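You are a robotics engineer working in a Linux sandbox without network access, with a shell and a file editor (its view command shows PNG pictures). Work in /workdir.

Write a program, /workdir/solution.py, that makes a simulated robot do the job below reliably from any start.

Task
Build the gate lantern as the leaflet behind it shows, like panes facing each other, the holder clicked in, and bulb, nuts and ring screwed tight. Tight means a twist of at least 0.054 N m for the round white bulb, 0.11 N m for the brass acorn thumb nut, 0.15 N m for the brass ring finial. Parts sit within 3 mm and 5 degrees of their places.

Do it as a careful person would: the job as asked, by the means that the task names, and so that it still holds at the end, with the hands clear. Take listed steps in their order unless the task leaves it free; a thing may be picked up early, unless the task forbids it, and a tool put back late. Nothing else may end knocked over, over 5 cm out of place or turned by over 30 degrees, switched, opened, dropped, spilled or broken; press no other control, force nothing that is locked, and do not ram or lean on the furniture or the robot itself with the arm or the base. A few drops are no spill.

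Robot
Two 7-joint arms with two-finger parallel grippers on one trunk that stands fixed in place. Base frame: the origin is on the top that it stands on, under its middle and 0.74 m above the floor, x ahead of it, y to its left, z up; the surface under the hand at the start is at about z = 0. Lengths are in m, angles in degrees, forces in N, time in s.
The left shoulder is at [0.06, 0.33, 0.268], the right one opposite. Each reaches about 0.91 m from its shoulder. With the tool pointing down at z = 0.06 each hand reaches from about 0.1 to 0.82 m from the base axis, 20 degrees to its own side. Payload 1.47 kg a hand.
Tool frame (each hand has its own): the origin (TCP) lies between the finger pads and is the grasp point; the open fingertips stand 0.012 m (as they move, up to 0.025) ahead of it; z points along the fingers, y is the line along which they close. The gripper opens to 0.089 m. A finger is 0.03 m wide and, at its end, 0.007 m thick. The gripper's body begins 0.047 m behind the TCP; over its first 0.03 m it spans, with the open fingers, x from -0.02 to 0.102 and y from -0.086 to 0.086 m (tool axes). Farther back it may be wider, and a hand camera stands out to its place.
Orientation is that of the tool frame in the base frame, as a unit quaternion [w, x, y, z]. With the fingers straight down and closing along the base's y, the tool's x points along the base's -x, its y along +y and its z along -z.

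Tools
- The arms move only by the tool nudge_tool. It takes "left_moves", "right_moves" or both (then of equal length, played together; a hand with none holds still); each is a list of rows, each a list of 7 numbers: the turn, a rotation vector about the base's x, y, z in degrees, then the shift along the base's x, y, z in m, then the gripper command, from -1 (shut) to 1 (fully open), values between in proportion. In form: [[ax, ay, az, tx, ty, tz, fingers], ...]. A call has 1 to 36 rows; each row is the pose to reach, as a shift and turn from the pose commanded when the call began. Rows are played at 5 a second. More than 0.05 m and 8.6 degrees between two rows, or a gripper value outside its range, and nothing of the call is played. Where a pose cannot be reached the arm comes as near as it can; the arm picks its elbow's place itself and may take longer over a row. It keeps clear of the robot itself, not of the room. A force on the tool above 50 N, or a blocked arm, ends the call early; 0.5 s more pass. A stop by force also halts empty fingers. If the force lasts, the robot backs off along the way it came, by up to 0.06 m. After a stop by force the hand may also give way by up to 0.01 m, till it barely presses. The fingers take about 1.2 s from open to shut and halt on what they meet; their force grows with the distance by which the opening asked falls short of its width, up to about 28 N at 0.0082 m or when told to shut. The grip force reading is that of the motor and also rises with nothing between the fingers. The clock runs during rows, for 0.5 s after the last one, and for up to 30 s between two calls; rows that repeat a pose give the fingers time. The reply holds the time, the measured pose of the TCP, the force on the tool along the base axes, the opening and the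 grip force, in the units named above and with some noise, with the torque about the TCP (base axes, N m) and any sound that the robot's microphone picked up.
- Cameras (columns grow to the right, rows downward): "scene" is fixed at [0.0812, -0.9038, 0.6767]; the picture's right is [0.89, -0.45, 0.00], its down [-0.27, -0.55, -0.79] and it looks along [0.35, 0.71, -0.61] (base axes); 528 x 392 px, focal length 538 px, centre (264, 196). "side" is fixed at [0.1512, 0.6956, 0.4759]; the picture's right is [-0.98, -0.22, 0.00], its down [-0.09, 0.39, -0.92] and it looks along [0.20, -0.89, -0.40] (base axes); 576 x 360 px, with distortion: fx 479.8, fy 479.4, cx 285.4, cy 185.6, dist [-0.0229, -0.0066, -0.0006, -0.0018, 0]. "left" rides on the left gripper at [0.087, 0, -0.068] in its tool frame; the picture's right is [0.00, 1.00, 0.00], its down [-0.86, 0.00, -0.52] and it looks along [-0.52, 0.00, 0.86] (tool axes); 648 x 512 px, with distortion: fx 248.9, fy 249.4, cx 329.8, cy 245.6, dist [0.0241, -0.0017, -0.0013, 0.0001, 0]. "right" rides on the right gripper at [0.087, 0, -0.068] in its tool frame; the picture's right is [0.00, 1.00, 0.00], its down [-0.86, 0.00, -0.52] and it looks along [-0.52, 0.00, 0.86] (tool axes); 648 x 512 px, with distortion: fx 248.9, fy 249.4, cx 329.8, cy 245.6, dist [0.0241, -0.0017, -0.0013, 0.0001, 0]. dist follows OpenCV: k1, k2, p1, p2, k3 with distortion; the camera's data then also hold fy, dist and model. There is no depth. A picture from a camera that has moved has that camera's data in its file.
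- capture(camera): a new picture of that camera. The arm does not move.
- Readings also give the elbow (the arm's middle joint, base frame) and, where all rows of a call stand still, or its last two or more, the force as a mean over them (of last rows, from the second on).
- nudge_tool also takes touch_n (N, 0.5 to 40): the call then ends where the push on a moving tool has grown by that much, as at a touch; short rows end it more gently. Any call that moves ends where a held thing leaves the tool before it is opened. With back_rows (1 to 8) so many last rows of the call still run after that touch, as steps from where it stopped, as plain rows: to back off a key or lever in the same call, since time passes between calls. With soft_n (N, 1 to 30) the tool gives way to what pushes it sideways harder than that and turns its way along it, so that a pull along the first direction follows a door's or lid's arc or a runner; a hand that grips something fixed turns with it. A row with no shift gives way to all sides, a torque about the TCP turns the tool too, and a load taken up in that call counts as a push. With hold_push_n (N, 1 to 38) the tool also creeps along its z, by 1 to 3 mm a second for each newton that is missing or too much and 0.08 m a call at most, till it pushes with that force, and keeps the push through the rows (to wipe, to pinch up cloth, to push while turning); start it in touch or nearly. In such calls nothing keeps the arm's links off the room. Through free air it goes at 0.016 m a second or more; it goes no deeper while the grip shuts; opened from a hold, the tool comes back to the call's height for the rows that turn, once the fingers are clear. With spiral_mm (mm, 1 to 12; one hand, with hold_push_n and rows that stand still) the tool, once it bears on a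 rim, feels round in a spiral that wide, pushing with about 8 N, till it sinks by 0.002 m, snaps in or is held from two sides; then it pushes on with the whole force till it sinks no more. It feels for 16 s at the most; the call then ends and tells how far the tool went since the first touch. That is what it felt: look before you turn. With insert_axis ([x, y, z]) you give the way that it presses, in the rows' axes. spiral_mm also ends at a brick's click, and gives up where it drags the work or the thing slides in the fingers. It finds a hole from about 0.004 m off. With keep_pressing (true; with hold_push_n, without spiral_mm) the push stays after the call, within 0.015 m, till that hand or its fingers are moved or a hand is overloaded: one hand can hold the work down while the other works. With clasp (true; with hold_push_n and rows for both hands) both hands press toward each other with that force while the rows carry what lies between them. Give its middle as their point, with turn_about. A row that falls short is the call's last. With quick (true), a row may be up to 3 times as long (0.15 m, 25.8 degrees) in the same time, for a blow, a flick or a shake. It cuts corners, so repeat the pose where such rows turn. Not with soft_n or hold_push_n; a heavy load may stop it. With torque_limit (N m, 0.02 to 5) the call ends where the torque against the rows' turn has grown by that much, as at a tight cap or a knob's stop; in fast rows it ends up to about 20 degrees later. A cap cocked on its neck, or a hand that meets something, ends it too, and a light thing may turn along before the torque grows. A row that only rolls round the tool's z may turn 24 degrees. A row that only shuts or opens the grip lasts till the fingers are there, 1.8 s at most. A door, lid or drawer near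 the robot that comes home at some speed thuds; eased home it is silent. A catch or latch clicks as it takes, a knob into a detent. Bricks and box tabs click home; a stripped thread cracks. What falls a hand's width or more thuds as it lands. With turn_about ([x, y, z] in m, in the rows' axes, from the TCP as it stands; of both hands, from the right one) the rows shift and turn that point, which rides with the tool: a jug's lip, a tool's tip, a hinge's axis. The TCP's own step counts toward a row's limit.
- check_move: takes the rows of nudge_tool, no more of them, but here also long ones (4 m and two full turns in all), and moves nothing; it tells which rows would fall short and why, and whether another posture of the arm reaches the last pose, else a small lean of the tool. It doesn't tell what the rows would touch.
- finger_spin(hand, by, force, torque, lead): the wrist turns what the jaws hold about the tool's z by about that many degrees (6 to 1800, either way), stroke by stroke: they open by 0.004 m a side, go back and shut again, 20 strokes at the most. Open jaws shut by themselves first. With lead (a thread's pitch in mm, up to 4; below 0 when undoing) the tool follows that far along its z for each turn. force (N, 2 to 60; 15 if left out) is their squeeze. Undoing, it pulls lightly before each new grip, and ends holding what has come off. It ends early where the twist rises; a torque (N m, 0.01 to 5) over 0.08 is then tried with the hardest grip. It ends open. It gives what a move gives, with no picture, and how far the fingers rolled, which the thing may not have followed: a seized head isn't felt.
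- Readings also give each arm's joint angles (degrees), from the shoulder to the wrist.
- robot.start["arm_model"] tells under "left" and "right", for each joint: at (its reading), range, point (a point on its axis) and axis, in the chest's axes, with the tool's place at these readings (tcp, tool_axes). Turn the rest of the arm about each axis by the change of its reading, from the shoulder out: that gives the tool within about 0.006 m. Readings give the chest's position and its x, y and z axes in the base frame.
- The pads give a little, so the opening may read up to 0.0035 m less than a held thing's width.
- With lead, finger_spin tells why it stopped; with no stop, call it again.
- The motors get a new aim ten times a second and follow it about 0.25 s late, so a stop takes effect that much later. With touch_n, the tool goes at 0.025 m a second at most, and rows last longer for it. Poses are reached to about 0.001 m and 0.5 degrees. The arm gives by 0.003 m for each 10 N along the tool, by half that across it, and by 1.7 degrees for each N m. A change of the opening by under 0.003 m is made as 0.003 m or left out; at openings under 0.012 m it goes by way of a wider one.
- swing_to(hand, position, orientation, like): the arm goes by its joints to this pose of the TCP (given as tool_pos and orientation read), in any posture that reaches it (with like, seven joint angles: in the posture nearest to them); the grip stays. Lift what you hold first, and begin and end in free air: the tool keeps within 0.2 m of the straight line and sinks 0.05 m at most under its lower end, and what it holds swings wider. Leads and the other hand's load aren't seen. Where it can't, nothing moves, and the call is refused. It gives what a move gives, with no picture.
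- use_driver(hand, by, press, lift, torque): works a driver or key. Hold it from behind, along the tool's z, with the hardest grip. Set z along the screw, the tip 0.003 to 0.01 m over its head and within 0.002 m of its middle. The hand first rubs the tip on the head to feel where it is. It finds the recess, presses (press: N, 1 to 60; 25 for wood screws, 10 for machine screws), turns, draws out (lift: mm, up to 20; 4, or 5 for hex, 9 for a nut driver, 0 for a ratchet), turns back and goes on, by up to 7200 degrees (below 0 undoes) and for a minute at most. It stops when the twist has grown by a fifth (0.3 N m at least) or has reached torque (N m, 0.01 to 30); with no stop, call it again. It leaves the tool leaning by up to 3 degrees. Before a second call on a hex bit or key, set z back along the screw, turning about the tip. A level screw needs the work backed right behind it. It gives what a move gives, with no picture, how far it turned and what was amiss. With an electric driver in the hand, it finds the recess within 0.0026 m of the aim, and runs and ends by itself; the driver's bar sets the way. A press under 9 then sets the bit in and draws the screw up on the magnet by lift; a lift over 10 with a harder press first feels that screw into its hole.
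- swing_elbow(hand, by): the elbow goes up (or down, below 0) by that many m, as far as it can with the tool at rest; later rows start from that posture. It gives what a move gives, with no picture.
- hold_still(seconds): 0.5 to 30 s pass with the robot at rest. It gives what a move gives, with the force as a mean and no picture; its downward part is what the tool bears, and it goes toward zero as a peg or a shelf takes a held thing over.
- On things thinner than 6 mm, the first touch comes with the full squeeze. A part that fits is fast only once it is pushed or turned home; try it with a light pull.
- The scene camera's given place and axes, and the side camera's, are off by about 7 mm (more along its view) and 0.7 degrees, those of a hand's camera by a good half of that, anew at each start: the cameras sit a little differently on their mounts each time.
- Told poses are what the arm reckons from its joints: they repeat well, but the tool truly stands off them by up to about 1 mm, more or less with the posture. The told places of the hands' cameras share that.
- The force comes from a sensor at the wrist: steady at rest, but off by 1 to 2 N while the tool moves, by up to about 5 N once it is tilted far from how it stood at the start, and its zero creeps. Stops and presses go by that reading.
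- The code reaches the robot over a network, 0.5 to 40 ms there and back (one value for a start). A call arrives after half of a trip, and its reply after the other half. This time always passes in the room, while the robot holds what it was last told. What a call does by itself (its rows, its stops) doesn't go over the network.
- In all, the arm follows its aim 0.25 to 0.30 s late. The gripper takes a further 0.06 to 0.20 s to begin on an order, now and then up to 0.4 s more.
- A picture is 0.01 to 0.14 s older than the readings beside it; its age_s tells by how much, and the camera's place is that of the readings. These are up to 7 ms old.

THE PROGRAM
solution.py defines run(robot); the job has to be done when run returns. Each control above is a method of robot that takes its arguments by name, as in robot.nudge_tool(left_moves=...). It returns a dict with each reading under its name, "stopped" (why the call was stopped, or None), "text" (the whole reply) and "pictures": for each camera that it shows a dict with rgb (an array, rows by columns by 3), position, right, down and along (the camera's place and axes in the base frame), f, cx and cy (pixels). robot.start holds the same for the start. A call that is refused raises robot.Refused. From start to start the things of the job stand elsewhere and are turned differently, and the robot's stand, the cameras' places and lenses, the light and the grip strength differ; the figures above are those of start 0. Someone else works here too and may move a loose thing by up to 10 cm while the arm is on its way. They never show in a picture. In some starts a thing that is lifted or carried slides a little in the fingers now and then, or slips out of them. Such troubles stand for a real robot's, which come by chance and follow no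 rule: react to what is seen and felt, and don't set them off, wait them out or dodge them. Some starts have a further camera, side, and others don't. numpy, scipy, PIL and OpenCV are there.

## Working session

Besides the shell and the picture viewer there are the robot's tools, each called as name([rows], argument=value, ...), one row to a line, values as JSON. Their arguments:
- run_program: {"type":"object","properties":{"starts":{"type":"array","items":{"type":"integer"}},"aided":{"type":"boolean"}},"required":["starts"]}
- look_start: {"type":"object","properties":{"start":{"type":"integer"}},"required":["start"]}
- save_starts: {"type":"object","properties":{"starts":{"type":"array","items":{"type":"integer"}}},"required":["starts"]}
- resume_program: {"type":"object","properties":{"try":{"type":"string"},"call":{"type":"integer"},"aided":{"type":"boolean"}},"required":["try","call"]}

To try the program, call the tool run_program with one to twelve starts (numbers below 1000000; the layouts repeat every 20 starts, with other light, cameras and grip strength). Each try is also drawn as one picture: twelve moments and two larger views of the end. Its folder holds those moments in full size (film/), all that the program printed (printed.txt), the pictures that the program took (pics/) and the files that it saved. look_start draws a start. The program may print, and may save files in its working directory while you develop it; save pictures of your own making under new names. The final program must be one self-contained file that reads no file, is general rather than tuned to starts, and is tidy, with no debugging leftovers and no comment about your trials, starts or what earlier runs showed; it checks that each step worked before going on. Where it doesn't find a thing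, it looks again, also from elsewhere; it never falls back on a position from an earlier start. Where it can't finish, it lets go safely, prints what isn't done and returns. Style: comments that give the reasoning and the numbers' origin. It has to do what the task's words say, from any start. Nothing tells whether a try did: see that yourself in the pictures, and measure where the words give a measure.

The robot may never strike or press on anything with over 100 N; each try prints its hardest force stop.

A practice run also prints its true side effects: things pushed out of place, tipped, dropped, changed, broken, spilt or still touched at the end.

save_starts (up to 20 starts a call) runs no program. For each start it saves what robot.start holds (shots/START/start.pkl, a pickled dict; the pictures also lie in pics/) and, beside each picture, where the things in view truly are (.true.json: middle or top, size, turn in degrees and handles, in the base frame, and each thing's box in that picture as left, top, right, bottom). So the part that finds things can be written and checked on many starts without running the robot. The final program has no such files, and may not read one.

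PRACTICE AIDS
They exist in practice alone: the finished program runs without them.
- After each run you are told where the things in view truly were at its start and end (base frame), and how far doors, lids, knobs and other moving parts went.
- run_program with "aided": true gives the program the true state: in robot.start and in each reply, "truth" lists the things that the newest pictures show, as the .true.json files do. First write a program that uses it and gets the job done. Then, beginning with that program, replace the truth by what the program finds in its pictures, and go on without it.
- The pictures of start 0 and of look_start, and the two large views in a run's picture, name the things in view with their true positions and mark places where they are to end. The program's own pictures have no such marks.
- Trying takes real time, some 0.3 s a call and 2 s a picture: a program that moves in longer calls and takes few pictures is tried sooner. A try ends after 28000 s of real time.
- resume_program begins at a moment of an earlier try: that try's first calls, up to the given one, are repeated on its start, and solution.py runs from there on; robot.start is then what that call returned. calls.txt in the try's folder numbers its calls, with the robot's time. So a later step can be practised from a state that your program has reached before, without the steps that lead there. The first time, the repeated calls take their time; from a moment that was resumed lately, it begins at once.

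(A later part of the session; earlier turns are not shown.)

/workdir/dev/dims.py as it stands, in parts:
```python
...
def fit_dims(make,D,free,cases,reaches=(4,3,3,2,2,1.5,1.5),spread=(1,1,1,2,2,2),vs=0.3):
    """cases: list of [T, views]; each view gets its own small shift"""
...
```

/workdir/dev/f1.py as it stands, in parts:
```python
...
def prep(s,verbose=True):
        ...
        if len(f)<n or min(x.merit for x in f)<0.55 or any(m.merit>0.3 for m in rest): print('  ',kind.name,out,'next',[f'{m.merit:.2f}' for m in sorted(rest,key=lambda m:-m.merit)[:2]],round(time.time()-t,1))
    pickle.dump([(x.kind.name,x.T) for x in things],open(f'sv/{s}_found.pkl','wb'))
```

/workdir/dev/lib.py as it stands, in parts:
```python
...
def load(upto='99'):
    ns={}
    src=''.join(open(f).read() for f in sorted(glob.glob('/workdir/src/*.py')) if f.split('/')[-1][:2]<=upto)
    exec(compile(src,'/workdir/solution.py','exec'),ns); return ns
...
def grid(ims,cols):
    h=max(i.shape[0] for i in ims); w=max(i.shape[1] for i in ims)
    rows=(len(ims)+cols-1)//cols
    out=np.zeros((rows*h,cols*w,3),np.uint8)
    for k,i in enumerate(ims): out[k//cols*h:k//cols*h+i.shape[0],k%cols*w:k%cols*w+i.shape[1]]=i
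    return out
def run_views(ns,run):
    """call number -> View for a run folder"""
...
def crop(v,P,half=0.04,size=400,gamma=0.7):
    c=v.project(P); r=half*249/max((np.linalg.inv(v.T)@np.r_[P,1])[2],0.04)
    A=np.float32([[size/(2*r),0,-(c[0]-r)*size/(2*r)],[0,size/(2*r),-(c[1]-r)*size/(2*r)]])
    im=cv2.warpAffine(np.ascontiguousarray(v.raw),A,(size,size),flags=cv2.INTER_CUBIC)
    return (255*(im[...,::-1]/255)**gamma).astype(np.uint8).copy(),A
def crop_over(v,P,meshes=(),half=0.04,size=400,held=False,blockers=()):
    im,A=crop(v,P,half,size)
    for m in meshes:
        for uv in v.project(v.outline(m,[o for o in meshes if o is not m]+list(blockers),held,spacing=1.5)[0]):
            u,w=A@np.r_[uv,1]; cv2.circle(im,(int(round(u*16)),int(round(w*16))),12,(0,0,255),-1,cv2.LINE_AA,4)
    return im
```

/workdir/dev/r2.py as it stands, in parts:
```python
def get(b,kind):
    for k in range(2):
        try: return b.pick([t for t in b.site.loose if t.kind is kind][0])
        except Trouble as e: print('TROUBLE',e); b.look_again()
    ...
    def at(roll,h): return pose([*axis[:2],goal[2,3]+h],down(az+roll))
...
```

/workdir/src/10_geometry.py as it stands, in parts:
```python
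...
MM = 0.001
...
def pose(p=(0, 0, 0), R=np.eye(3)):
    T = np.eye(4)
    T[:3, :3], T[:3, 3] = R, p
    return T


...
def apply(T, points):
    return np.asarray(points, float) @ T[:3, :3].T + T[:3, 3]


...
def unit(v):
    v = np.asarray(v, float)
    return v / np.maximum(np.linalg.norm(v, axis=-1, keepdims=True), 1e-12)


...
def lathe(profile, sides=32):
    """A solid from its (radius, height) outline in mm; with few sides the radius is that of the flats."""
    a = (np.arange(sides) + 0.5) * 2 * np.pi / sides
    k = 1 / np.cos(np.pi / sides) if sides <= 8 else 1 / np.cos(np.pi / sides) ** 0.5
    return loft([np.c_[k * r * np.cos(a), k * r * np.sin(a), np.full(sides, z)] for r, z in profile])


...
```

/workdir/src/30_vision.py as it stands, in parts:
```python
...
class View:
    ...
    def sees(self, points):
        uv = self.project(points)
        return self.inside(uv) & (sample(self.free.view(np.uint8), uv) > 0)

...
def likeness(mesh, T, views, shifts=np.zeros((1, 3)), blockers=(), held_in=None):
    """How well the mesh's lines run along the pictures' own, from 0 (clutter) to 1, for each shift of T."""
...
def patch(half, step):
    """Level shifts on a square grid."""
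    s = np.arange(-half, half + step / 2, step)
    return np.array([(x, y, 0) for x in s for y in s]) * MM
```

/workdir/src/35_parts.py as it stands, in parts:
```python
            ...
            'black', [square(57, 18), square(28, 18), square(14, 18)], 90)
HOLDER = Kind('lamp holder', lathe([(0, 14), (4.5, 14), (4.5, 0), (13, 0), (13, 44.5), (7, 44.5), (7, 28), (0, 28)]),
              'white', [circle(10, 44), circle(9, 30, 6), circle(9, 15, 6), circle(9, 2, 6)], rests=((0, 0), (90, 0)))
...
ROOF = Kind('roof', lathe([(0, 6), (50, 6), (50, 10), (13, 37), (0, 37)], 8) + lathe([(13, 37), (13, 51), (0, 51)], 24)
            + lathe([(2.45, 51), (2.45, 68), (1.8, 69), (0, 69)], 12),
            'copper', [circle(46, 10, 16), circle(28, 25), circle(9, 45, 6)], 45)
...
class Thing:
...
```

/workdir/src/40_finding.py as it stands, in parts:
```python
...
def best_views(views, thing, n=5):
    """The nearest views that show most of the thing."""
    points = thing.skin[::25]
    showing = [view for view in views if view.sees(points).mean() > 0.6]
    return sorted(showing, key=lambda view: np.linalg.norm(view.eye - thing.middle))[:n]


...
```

```bash
cd /workdir; sed -n '/STATE 14_done/,/STATE 16_done/p' runs/018_start9/printed.txt | cut -c1-200; cat > dev/t10.py <<'EOF'
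from lib import *
import sys
ns=load(); globals().update(ns)
V=run_views(ns,'018_start9'); print(V.keys())
ims=[]
ks=list(V)[-7:]
for k in ks[:4]+ks[-2:]:
    v=V[k]
    ims.append(crop(v,apply(v.tool,np.array([0,0,0.05])),0.075,500)[0])
cv2.imwrite('/workdir/v/a.png',grid(ims,3)); print(ks)
EOF
cd dev; python t10.py
```

```text
STATE 14_done at call 364
  grip right 6.0 -16 0.038000000000000006
   [365] t=893.2 nudge r 10  p=[472.6, -220.7, 112.4] F=[0.2, 0.9, 0.5] Mz=0.0 w=57.6/0.0 
   [366] capture right
  seen [2.1 0.5 0. ] 0.5 0.42
   [367] t=894.4 nudge r 3  p=[472.0, -219.4, 110.3] F=[0.5, 0.3, 0.4] Mz=0.0 w=37.6/0.1 
   [368] t=896.7 nudge r 9 {'touch_n': 4.0} p=[472.0, -219.4, 70.3] F=[0.4, 0.5, 0.4] Mz=0.0 w=37.6/0.0 
   [369] t=898.0 nudge r 1  p=[473.3, -219.3, 73.1] F=[-0.6, -0.1, 5.8] Mz=0.02 w=26.0/21.0 
   [370] t=899.4 nudge r 4  p=[471.9, -219.7, 100.7] F=[0.4, 0.6, -1.5] Mz=0.0 w=26.0/20.7 
   [371] capture right
  place score 6.0
   [372] t=902.3 nudge r 12  p=[350.6, -55.2, 223.8] F=[0.3, 0.6, -1.1] Mz=0.0 w=26.0/21.5 
   [373] capture right
  load [ 0.31  0.46 -0.34] [-0.18  0.38 -0.04] 0.38
  lantern [350.14 -54.78  11.9 ] [ 0.02 -0.01 -0.27] 0.67
   [374] t=903.4 nudge r 1  p=[350.0, -54.5, 218.0] F=[0.2, 0.6, -1.4] Mz=0.01 w=26.0/21.1 
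STATE 16_over at call 374
   [375] t=905.5 nudge r 8  p=[349.5, -55.3, 209.6] F=[0.4, 0.5, -1.6] Mz=0.0 w=26.0/21.3 
   [376] t=909.1 nudge r 17 {'touch_n': 3} p=[349.8, -54.8, 191.5] F=[0.3, 0.5, -1.1] Mz=0.0 w=26.0/20.8 stopped in row 15: TOUCH
AT [-0.1 -0.   1.9] [ -0.3   0.1 -45. ] [-0.08  0.04  0.  ]
   [377] t=911.0 nudge r 7  p=[349.6, -55.0, 209.3] F=[0.4, 0.6, -1.3] Mz=0.0 w=26.0/22.0 
   [378] t=914.5 nudge r 17 {'touch_n': 3} p=[350.0, -55.1, 192.4] F=[0.4, 0.6, -1.3] Mz=0.01 w=26.0/21.0 stopped in row 15: TOUCH
AT [-0.1  0.3  2.8] [-0.  -0.1 -9.9] [-0.08  0.06  0.01]
   [379] t=915.8 nudge r 4  p=[351.9, -51.9, 209.0] F=[0.5, 0.4, -1.4] Mz=0.0 w=26.0/21.1 
   [380] t=919.2 nudge r 17 {'touch_n': 3} p=[351.8, -52.3, 192.1] F=[0.3, 0.5, -1.2] Mz=0.01 w=26.0/21.0 stopped in row 14: TOUCH
AT [ 3.1 -0.4  2.5] [-0.  -0.1 -0.4] [-0.07  0.04  0.01]
   [381] t=920.3 nudge r 3  p=[350.8, -56.3, 209.8] F=[0.3, 0.6, -1.3] Mz=0.0 w=26.0/21.9 
   [382] t=923.8 nudge r 17 {'touch_n': 3} p=[350.9, -56.1, 192.2] F=[0.3, 0.5, -1.4] Mz=0.01 w=26.0/20.9 stopped in row 15: TOUCH
AT [-0.2  1.7  2.6] [ 0.  -0.2  0.1] [-0.08  0.04  0.01]
   [383] t=924.9 nudge r 3  p=[349.9, -55.3, 208.8] F=[0.2, 0.3, -1.3] Mz=0.01 w=26.0/21.2 
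   [384] t=928.3 nudge r 17 {'touch_n': 3} p=[349.9, -54.5, 191.9] F=[0.4, 0.6, -1.1] Mz=0.0 w=26.0/21.1 stopped in row 14: TOUCH
AT [ 0.2 -0.2  2.3] [ 0.  -0.2  0.1] [-0.09  0.07  0.  ]
   [385] t=929.4 nudge r 1  p=[350.0, -54.4, 191.9] F=[0.3, 0.6, 0.5] Mz=0.0 w=38.5/0.0 
   [386] t=930.7 nudge r 3  p=[349.7, -54.7, 221.9] F=[0.2, 0.7, 0.3] Mz=0.0 w=38.5/0.1 
   [387] capture right
STATE 16_done at call 387
dict_keys([296, 302, 304, 309, 314, 319, 324, 329, 334, 339, 364, 366, 371, 373, 387, 389, 395, 408])
[366, 371, 373, 387, 389, 395, 408]
```

View /workdir/v/a.png

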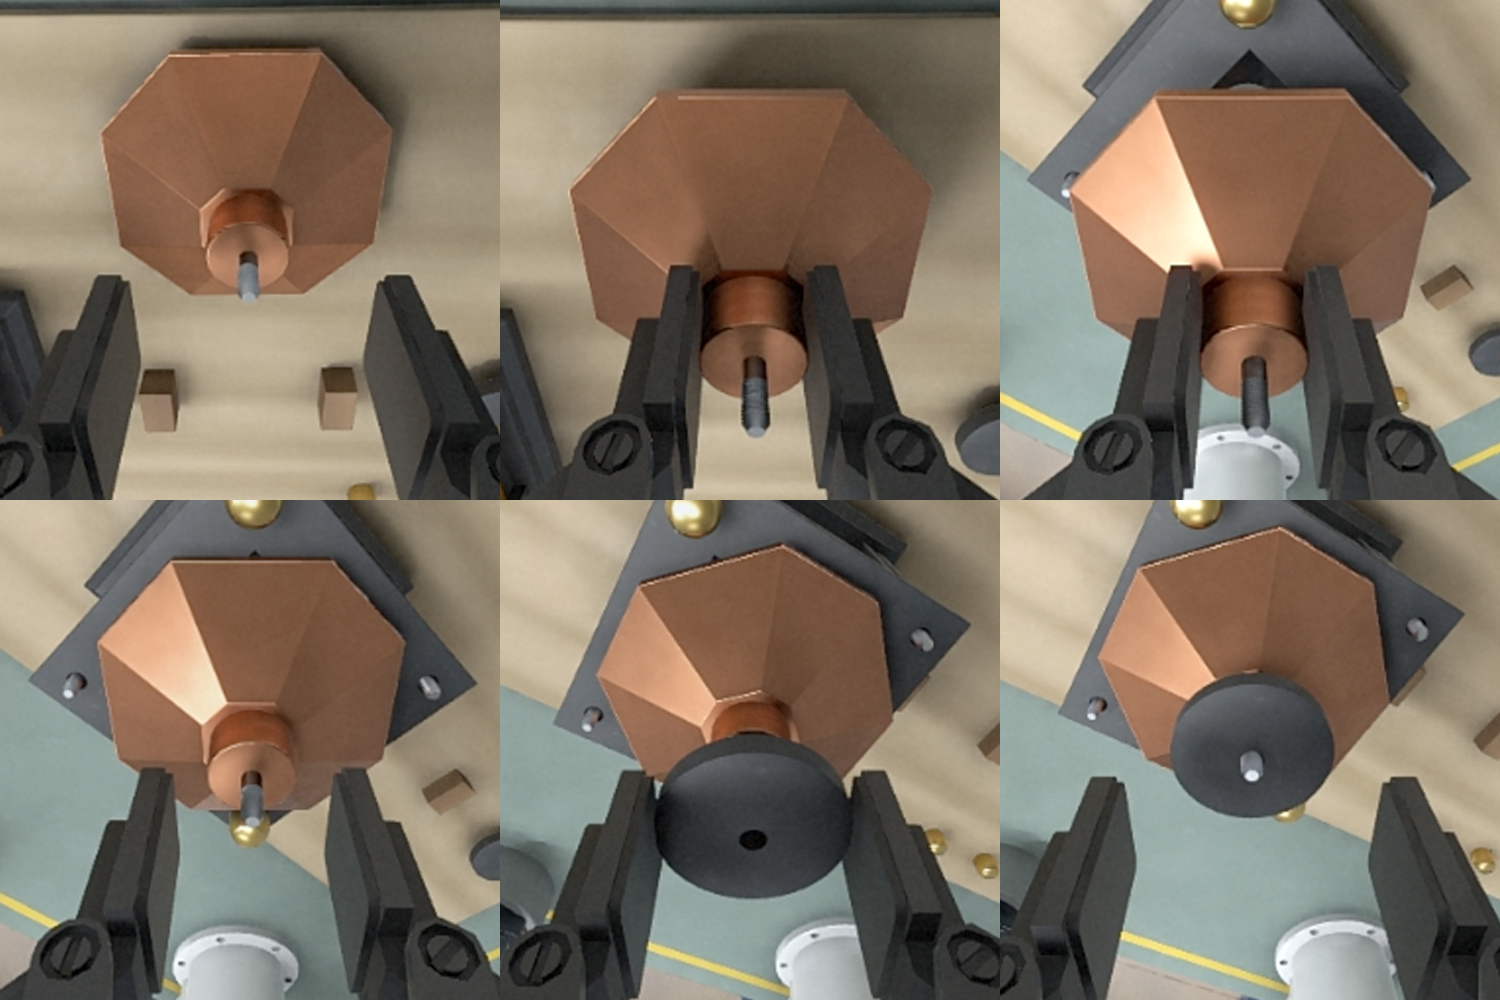

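```bash
cd /workdir; ls runs/00[2-5]*/pics | head -120 | grep -v json | tr '\n' ' '; python - <<'EOF'
import pickle
for f in ('ex0','ex1'):
    d=pickle.load(open(f'/workdir/dev/{f}.pkl','rb')); print(type(d), len(d)); x=d[0] if isinstance(d,list) else d; print({k:(type(v).__name__) for k,v in x.items()} if isinstance(x,dict) else type(x))
    if isinstance(d,list): print([ (s.get('tag'),s.get('hand')) for s in d])
EOF
```

```text
runs/002_start0/pics: 000_left.png 000_right.png 000_scene.png 000_side.png 003_right.png  runs/003_start0/pics: 000_left.png 000_right.png 000_scene.png 000_side.png 003_right.png 006_right.png 008_right.png 010_right.png 012_right.png 014_right.png 018_right.png 020_right.png 022_right.png 024_right.png 027_right.png 029_right.png 031_right.png 033_right.png 036_right.png 038_right.png 040_right.png  runs/004_start0/pics: 000_left.png 000_right.png 000_scene.png 000_side.png 004_right.png 008_right.png 011_right.png 015_right.png 018_right.png 022_right.png 025_right.png 029_right.png 032_right.png 036_right.png 039_right.png 043_right.png 046_right.png 050_right.png 054_right.png 057_right.png 060_right.png 065_right.png 068_right.png 072_right.png 079_left.png 083_left.png 086_left.png 090_left.png 093_left.png 098_left.png 102_left.png <class 'list'> 37
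{'pic': 'dict', 'p': 'ndarray', 'R': 'ndarray', 'hand': 'str', 'tag': 'str', 'w': 'float', 'q': 'list'}
[('base', 'right'), ('base', 'right'), ('base', 'right'), ('base', 'right'), ('base', 'right'), ('base', 'right'), ('base', 'right'), ('base', 'right'), ('base', 'right'), ('base', 'right'), ('frame', 'right'), ('frame', 'right'), ('frame', 'right'), ('roof', 'right'), ('roof', 'right'), ('ring', 'right'), ('ring', 'right'), ('disc', 'right'), ('nut', 'right'), ('nut', 'right'), ('base', 'left'), ('base', 'left'), ('base', 'left'), ('base', 'left'), ('base', 'left'), ('refl', 'left'), ('refl', 'left'), ('holder', 'left'), ('bulb', 'left'), ('post', 'left'), ('post', 'left'), ('post', 'left'), ('pane', 'left'), ('pane', 'left'), ('pane', 'left'), ('side', 'left'), ('side', 'left')]
<class 'list'> 32
{'pic': 'dict', 'p': 'ndarray', 'R': 'ndarray', 'hand': 'str', 'tag': 'str', 'w': 'float', 'op': 'ndarray', 'oR': 'ndarray', 'ow': 'float'}
[('fingers', 'right'), ('fingers', 'right'), ('fingers', 'right'), ('fingers', 'right'), ('fingers', 'right'), ('fingers', 'right'), ('gripper', 'left'), ('gripper', 'left'), ('gripper', 'left'), ('gripper', 'left'), ('gripper', 'left'), ('gripper', 'left'), ('roof_pre', 'right'), ('roof_grip', 'right'), ('roof_held', 'right'), ('roof_side', 'left'), ('roof_under', 'left'), ('nut_pre', 'right'), ('nut_grip', 'right'), ('nut_held', 'right'), ('nut_side', 'left'), ('nut_under', 'left'), ('holder_pre', 'right'), ('holder_grip', 'right'), ('holder_held', 'right'), ('holder_side', 'left'), ('holder_under', 'left'), ('bulb_pre', 'right'), ('bulb_grip', 'right'), ('bulb_held', 'right'), ('bulb_side', 'left'), ('bulb_under', 'left')]
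```

```bash
cd /workdir; python - <<'EOF'
import pickle,cv2,numpy as np
d=pickle.load(open('/workdir/dev/ex1.pkl','rb'))
ims=[s['pic']['rgb'][...,::-1] for s in d if s['tag'] in('roof_side','roof_under')]
a=cv2.imread('runs/002_start0/pics/003_right.png'); s=cv2.imread('start0/pics/000_side.png')
print(a.shape)
pad=np.zeros((512,648,3),np.uint8); pad[:360,:576]=cv2.imread('runs/002_start0/pics/000_side.png')
cv2.imwrite('v/a.png',np.vstack([np.hstack(ims),np.hstack([a,pad])]))
EOF
```

```text
(512, 648, 3)
```

View /workdir/v/a.png

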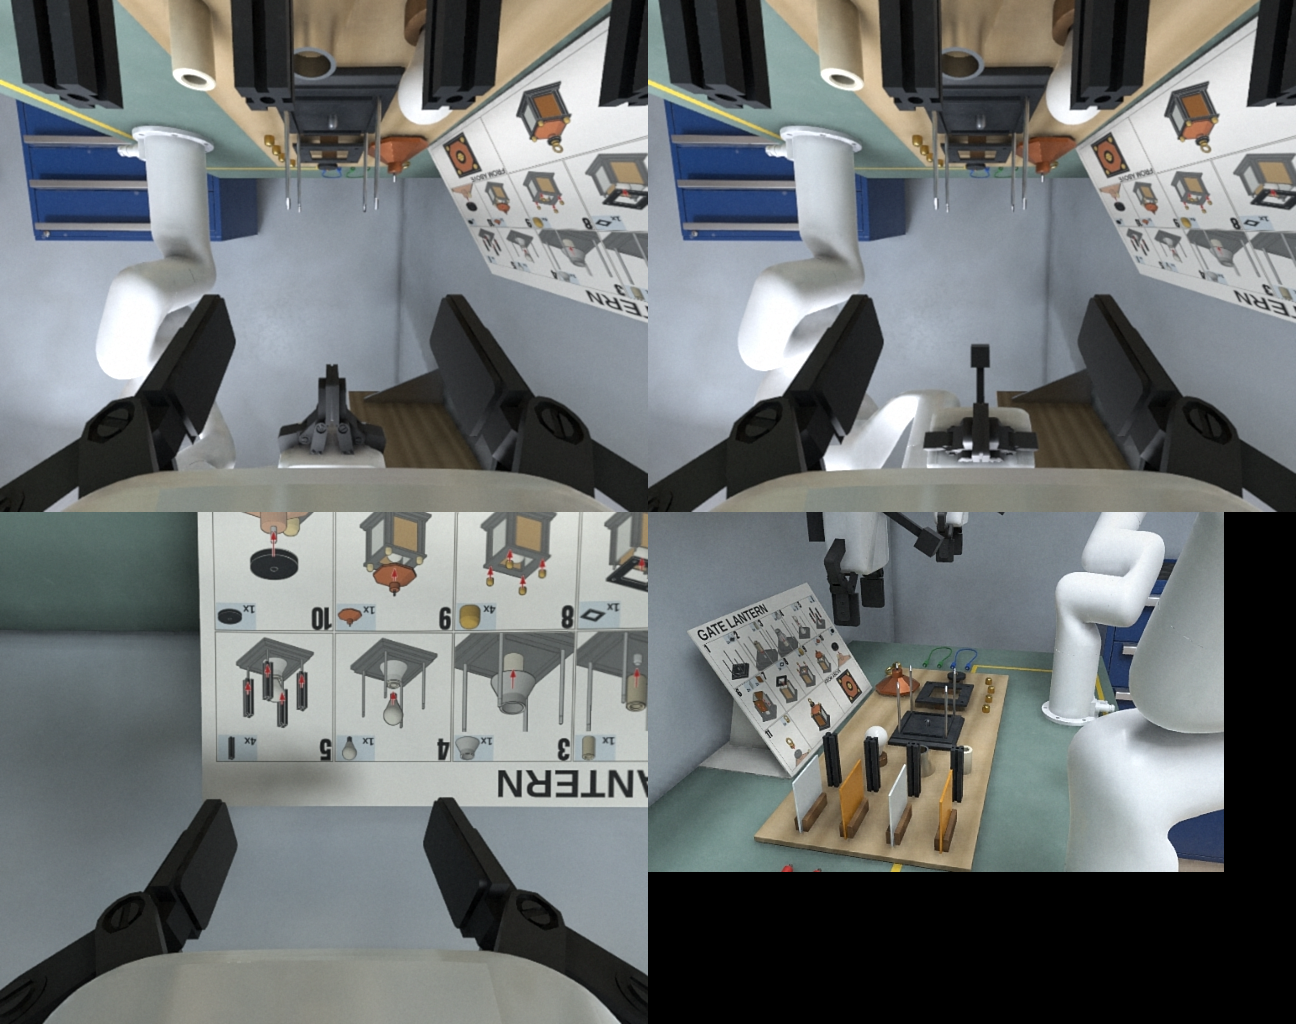

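```bash
cd /workdir; cat > dev/t13.py <<'EOF'
from dims import *
ns=load(); Kind=ns['Kind']
V8=run_views(ns,'008_start9'); V=run_views(ns,'018_start9')
def make(D):
    return (lathe([(0,D['z0']),(D['R'],D['z0']),(D['R'],D['z1']),(D['r'],D['z2']),(0,D['z2'])],8)+lathe([(13,D['z2']),(13,D['z3']),(0,D['z3'])],24)+lathe([(D['s'],D['z3']),(D['s'],68),(1.8,69),(0,69)],12))
T=pose([0.47,-0.22,0.012]); th=Thing(ROOF,T)
vs=best_views([v for v in V8.values()],th,6)+[V[366]]
T2=pose([0.350,-0.0548,0.131])
for D in (dict(z0=6,z1=10,R=50,r=15,z2=41,z3=51,s=2.45),dict(z0=1,z1=4,R=50,r=15,z2=38,z3=51,s=2.45)):
    cases=[[T,vs],[T2,[V[387]]]]
    D=fit_dims(make,D,list(D),cases,reaches=(6,5,4,3,3,2,2,1.5,1.5),spread=(1,1,0.2,0.05,0.05,2))
    print([ (c[0][:3,3]*1000).round(1) for c in cases], likeness(make(D),cases[0][0],vs), likeness(make(D),cases[1][0],[V[387]]))
m=make(D)
ims=[crop_over(v,apply(cases[0][0],Z*0.03),[m.at(cases[0][0])],0.065,480) for v in vs[:4]+vs[-1:]]+[crop_over(V[387],apply(cases[1][0],Z*0.03),[m.at(cases[1][0])],0.065,480)]
cv2.imwrite('/workdir/v/a.png',grid(ims,3))
EOF
cd dev; python t13.py
```

```text
{'z0': 10.27, 'z1': 10.31, 'R': 50.78, 'r': 14.88, 'z2': 37.8, 'z3': 52.22, 's': 2.45} res 0.44
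[array([ 470.1, -220.3,   11.9]), array([350.2, -54.3, 131.1])] [0.5828837] [0.53851346]
{'z0': 9.19, 'z1': 9.21, 'R': 50.6, 'r': 15.05, 'z2': 37.52, 'z3': 52.33, 's': 2.51} res 0.41
[array([ 470.3, -220.3,   11.8]), array([350.4, -54.3, 131.2])] [0.56584936] [0.52139219]
```

View /workdir/v/a.png

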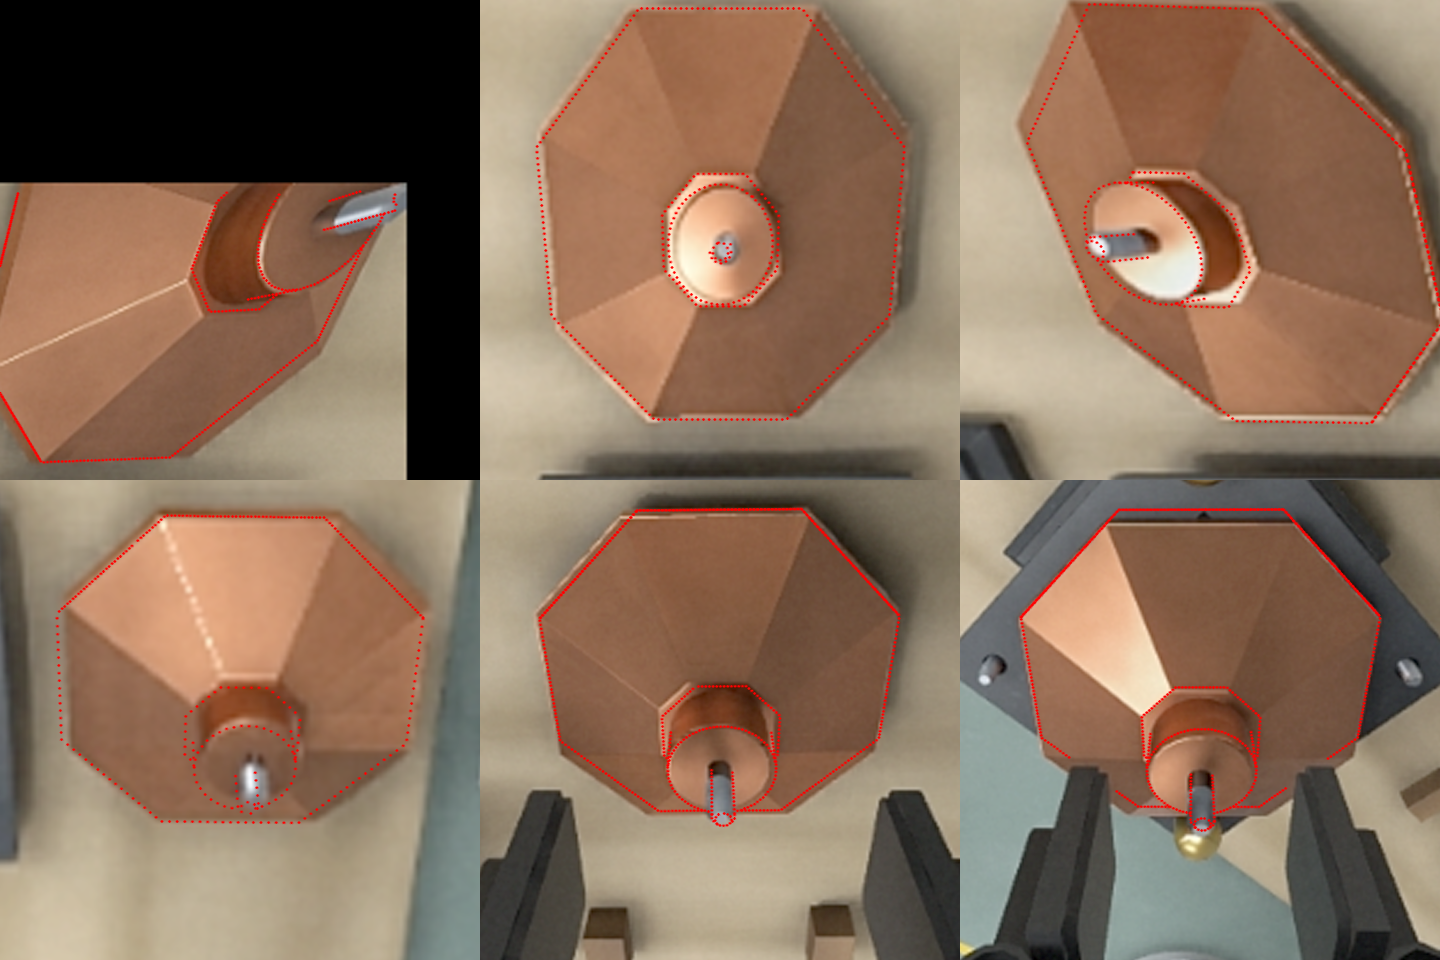

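```bash
cd /workdir; cat > dev/t13.py <<'EOF'
from dims import *
ns=load()
V8=run_views(ns,'008_start9'); V=run_views(ns,'018_start9')
T=pose([0.47,-0.22,0.012]); th=Thing(ROOF,T)
vs=best_views([v for v in V8.values() if v.hand=='right'],th,6)+[V[366]]
np.set_printoptions(precision=2,linewidth=200,suppress=True)
for name,sides,rs,zs in (('brim',8,(49,49.5,50,50.5,51),range(2,22)),('plateau',8,(14,15,16,17),range(33,48)),('neck',24,(12.5,13,13.5),range(47,57))):
    res=[]
    for r in rs:
        for z in zs:
            m=lathe([(0,z-0.01),(r,z-0.01),(r,z),(0,z)],sides); sh=patch(1.5,0.5); s=likeness(m,T,vs,sh); res.append((s.max(),r,z,*(sh[s.argmax()][:2]*1000)))
    print(name); print(np.array(sorted(res)[::-1][:6]))
    res=[]
    for r in rs[1:3]:
        for z in zs:
            m=lathe([(0,z-0.01),(r,z-0.01),(r,z),(0,z)],sides); sh=patch(1.5,0.5); s=likeness(m,pose([0.350,-0.0548,0.131]),[V[387],V[395],V[408]][:3 if name=='brim' else 1],sh); res.append((s.max(),r,z,*(sh[s.argmax()][:2]*1000)))
    print(' on frame'); print(np.array(sorted(res)[::-1][:3]))
EOF
cd dev; python t13.py
```

```text
brim
[[ 0.65 51.   12.    0.5  -0.5 ]
 [ 0.64 51.   13.    1.   -0.5 ]
 [ 0.63 51.   11.    1.   -0.5 ]
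 [ 0.62 51.   10.    0.5  -1.  ]
 [ 0.61 51.   14.    1.   -0.5 ]
 [ 0.6  51.    9.    0.5  -1.  ]]
 on frame
[[ 0.58 50.   15.    1.    1.  ]
 [ 0.57 49.5  16.    1.5   1.5 ]
 [ 0.57 50.   16.    1.    1.  ]]
plateau
[[ 0.46 15.   38.    1.5   0.  ]
 [ 0.45 15.   36.    0.5  -1.  ]
 [ 0.45 15.   37.    1.   -0.5 ]
 [ 0.45 14.   37.    1.   -0.5 ]
 [ 0.44 15.   39.    1.5   0.5 ]
 [ 0.44 15.   35.    0.   -1.5 ]]
 on frame
[[ 0.38 15.   40.    0.5   0.5 ]
 [ 0.37 15.   39.    0.    0.  ]
 [ 0.37 15.   42.    1.5   1.5 ]]
neck
[[ 0.58 13.   52.    0.    0.  ]
 [ 0.57 12.5  52.    0.    0.  ]
 [ 0.56 13.   53.    0.    0.  ]
 [ 0.54 13.5  52.    0.   -0.5 ]
 [ 0.54 12.5  51.    0.    0.  ]
 [ 0.54 13.5  53.    0.    0.  ]]
 on frame
[[ 0.52 13.   52.   -1.5  -1.  ]
 [ 0.52 13.   51.   -1.5  -1.  ]
 [ 0.49 13.   53.   -1.   -0.5 ]]
```

```bash
cd /workdir/dev; (time python f1.py 6 11 > o1.txt 2>&1) 2>&1 | grep real & (python f1.py 16 17 > o2.txt 2>&1); wait; cat o1.txt o2.txt | cut -c1-200; cat > t14.py <<'EOF'
from f1 import *
ims=[]
for s in (6,11,16,17):
    d,V,base=prep(s,False); T=dict(pickle.load(open(f'sv/{s}_found.pkl','rb')))['lamp holder']
    th=Thing(HOLDER,T)
    for end,sgn in ((44.5,1),(0,-1)):
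        c=apply(T,Z*end*MM); n=T[:3,2]*sgn
        vs=sorted([v for v in V if v.sees(c[None])[0]],key=lambda v:-(unit(v.eye-c)@n)/np.linalg.norm(v.eye-c))[:2]
        for v in vs:
            im,A=crop(type('R',(),dict(project=v.project,T=v.T,raw=v.smooth.clip(0,255).astype(np.uint8))),c,0.03,300)
            cv2.putText(im,f'{s} end{end} cos{unit(v.eye-c)@n:.2f}',(3,14),0,0.5,(0,0,255)); ims.append(im)
cv2.imwrite('/workdir/v/a.png',grid(ims,4))
EOF
python t14.py
```

```text
real	1m0.683s
6 base [ 0.3548 -0.0986  0.012 ] 0.1 0.57 7.1
   left [-0.06 -2.98  5.58] [-0.24  0.32  0.16] 0.12
   right [2.13 2.31 9.01] [ 0.05 -0.01 -0.04] 0.13
  base [ 0.4  0.8 12. ] 0.73
  board [0.021 0.    0.012] 0.0 [0.159 0.359]
   top frame ['1.1 t0 m0.74'] next ['0.42', '0.12'] 3.0
   roof ['[0.471, -0.271, 0.04] t0 m0.46'] next [] 0.7
   bulb ['[0.424, -0.004, 0.028] t73 m0.44'] next ['0.41', '0.39'] 1.9
   opal pane ['1.2 t0 m0.81', '0.9 t0 m0.62'] next ['0.38', '0.35'] 1.0
   ring finial ['[0.407, -0.47, 0.013] t131 m0.49'] next ['0.23'] 2.5
11 base [ 0.3499 -0.0562  0.012 ] 0.4 0.7 5.5
   left [3.89 0.06 7.78] [ 0.05 -0.12 -0.14] 0.19
   right [-0.21  0.83 -1.31] [ 0.01 -0.06 -0.03] 0.2
  base [ 0. -0. 12.] 0.67
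  board [ 0.02  -0.     0.012] 0.0 [0.16  0.359]
   top frame ['0.6 t0 m0.64'] next ['0.37', '0.16'] 3.2
   roof ['[0.471, -0.223, 0.041] t0 m0.43'] next [] 0.6
   post ['0.8 t0 m0.55', '2.7 t0 m0.53', '1.7 t0 m0.52', '2.3 t0 m0.48'] next ['0.08', '-0.01'] 2.7
   bulb ['2.1 t73 m0.53'] next ['0.39', '0.32'] 1.7
   opal pane ['[0.463, 0.241, 0.056] t0 m0.65', '1.7 t0 m0.50'] next ['0.32', '0.14'] 1.0
   reflector ['0.7 t0 m0.47'] next ['0.07', '0.03'] 0.4
   bulb stand ['[0.414, 0.075, 0.02] t0 m0.45'] next ['0.11', '0.11'] 0.3
   ring finial ['[0.41, -0.434, 0.011] t103 m0.44'] next ['0.24', '0.23'] 2.2
   nut ['0.6 t0 m0.66', '1.1 t0 m0.59', '[0.246, -0.291, 0.021] t0 m0.54', '[0.266, -0.352, 0.021] t0 m0.53'] next ['0.20', '0.18'] 0.2
16 base [ 0.3471 -0.051   0.012 ] 0.2 0.62 9.7
   left [ 0.43 -0.88 -5.02] [0.03 0.15 0.08] 0.19
   right [2.26 2.67 5.91] [ 0.57  0.03 -0.01] 0.13
  base [-0.   0.2 12. ] 0.72
  board [ 0.02  -0.     0.012] 0.0 [0.158 0.359]
   top frame ['0.9 t0 m0.76'] next ['0.45', '0.13'] 2.8
   roof ['[0.475, -0.25, 0.041] t0 m0.43'] next [] 0.6
   bulb stand ['[0.414, 0.076, 0.02] t0 m0.37'] next ['0.14', '0.13'] 0.4
17 base [ 0.2978 -0.1507  0.012 ] -0.0 0.54 6.0
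   left [-3.34 -0.71 -3.59] [0.18 0.01 0.06] 0.12
   right [2.44 3.   6.47] [ 0.18 -0.12 -0.12] 0.17
  base [-0. -0. 12.] 0.75
  board [0.021 0.001 0.012] 0.0 [0.159 0.358]
   top frame ['0.6 t0 m0.71'] next ['0.41', '0.13'] 2.9
   roof ['[0.421, -0.321, 0.041] t0 m0.47'] next [] 0.5
   bulb stand ['[0.365, -0.025, 0.02] t0 m0.34'] next ['0.13', '0.08'] 0.3
   ring finial ['[0.45, -0.493, 0.021] t105 m0.54'] next [] 2.2
```

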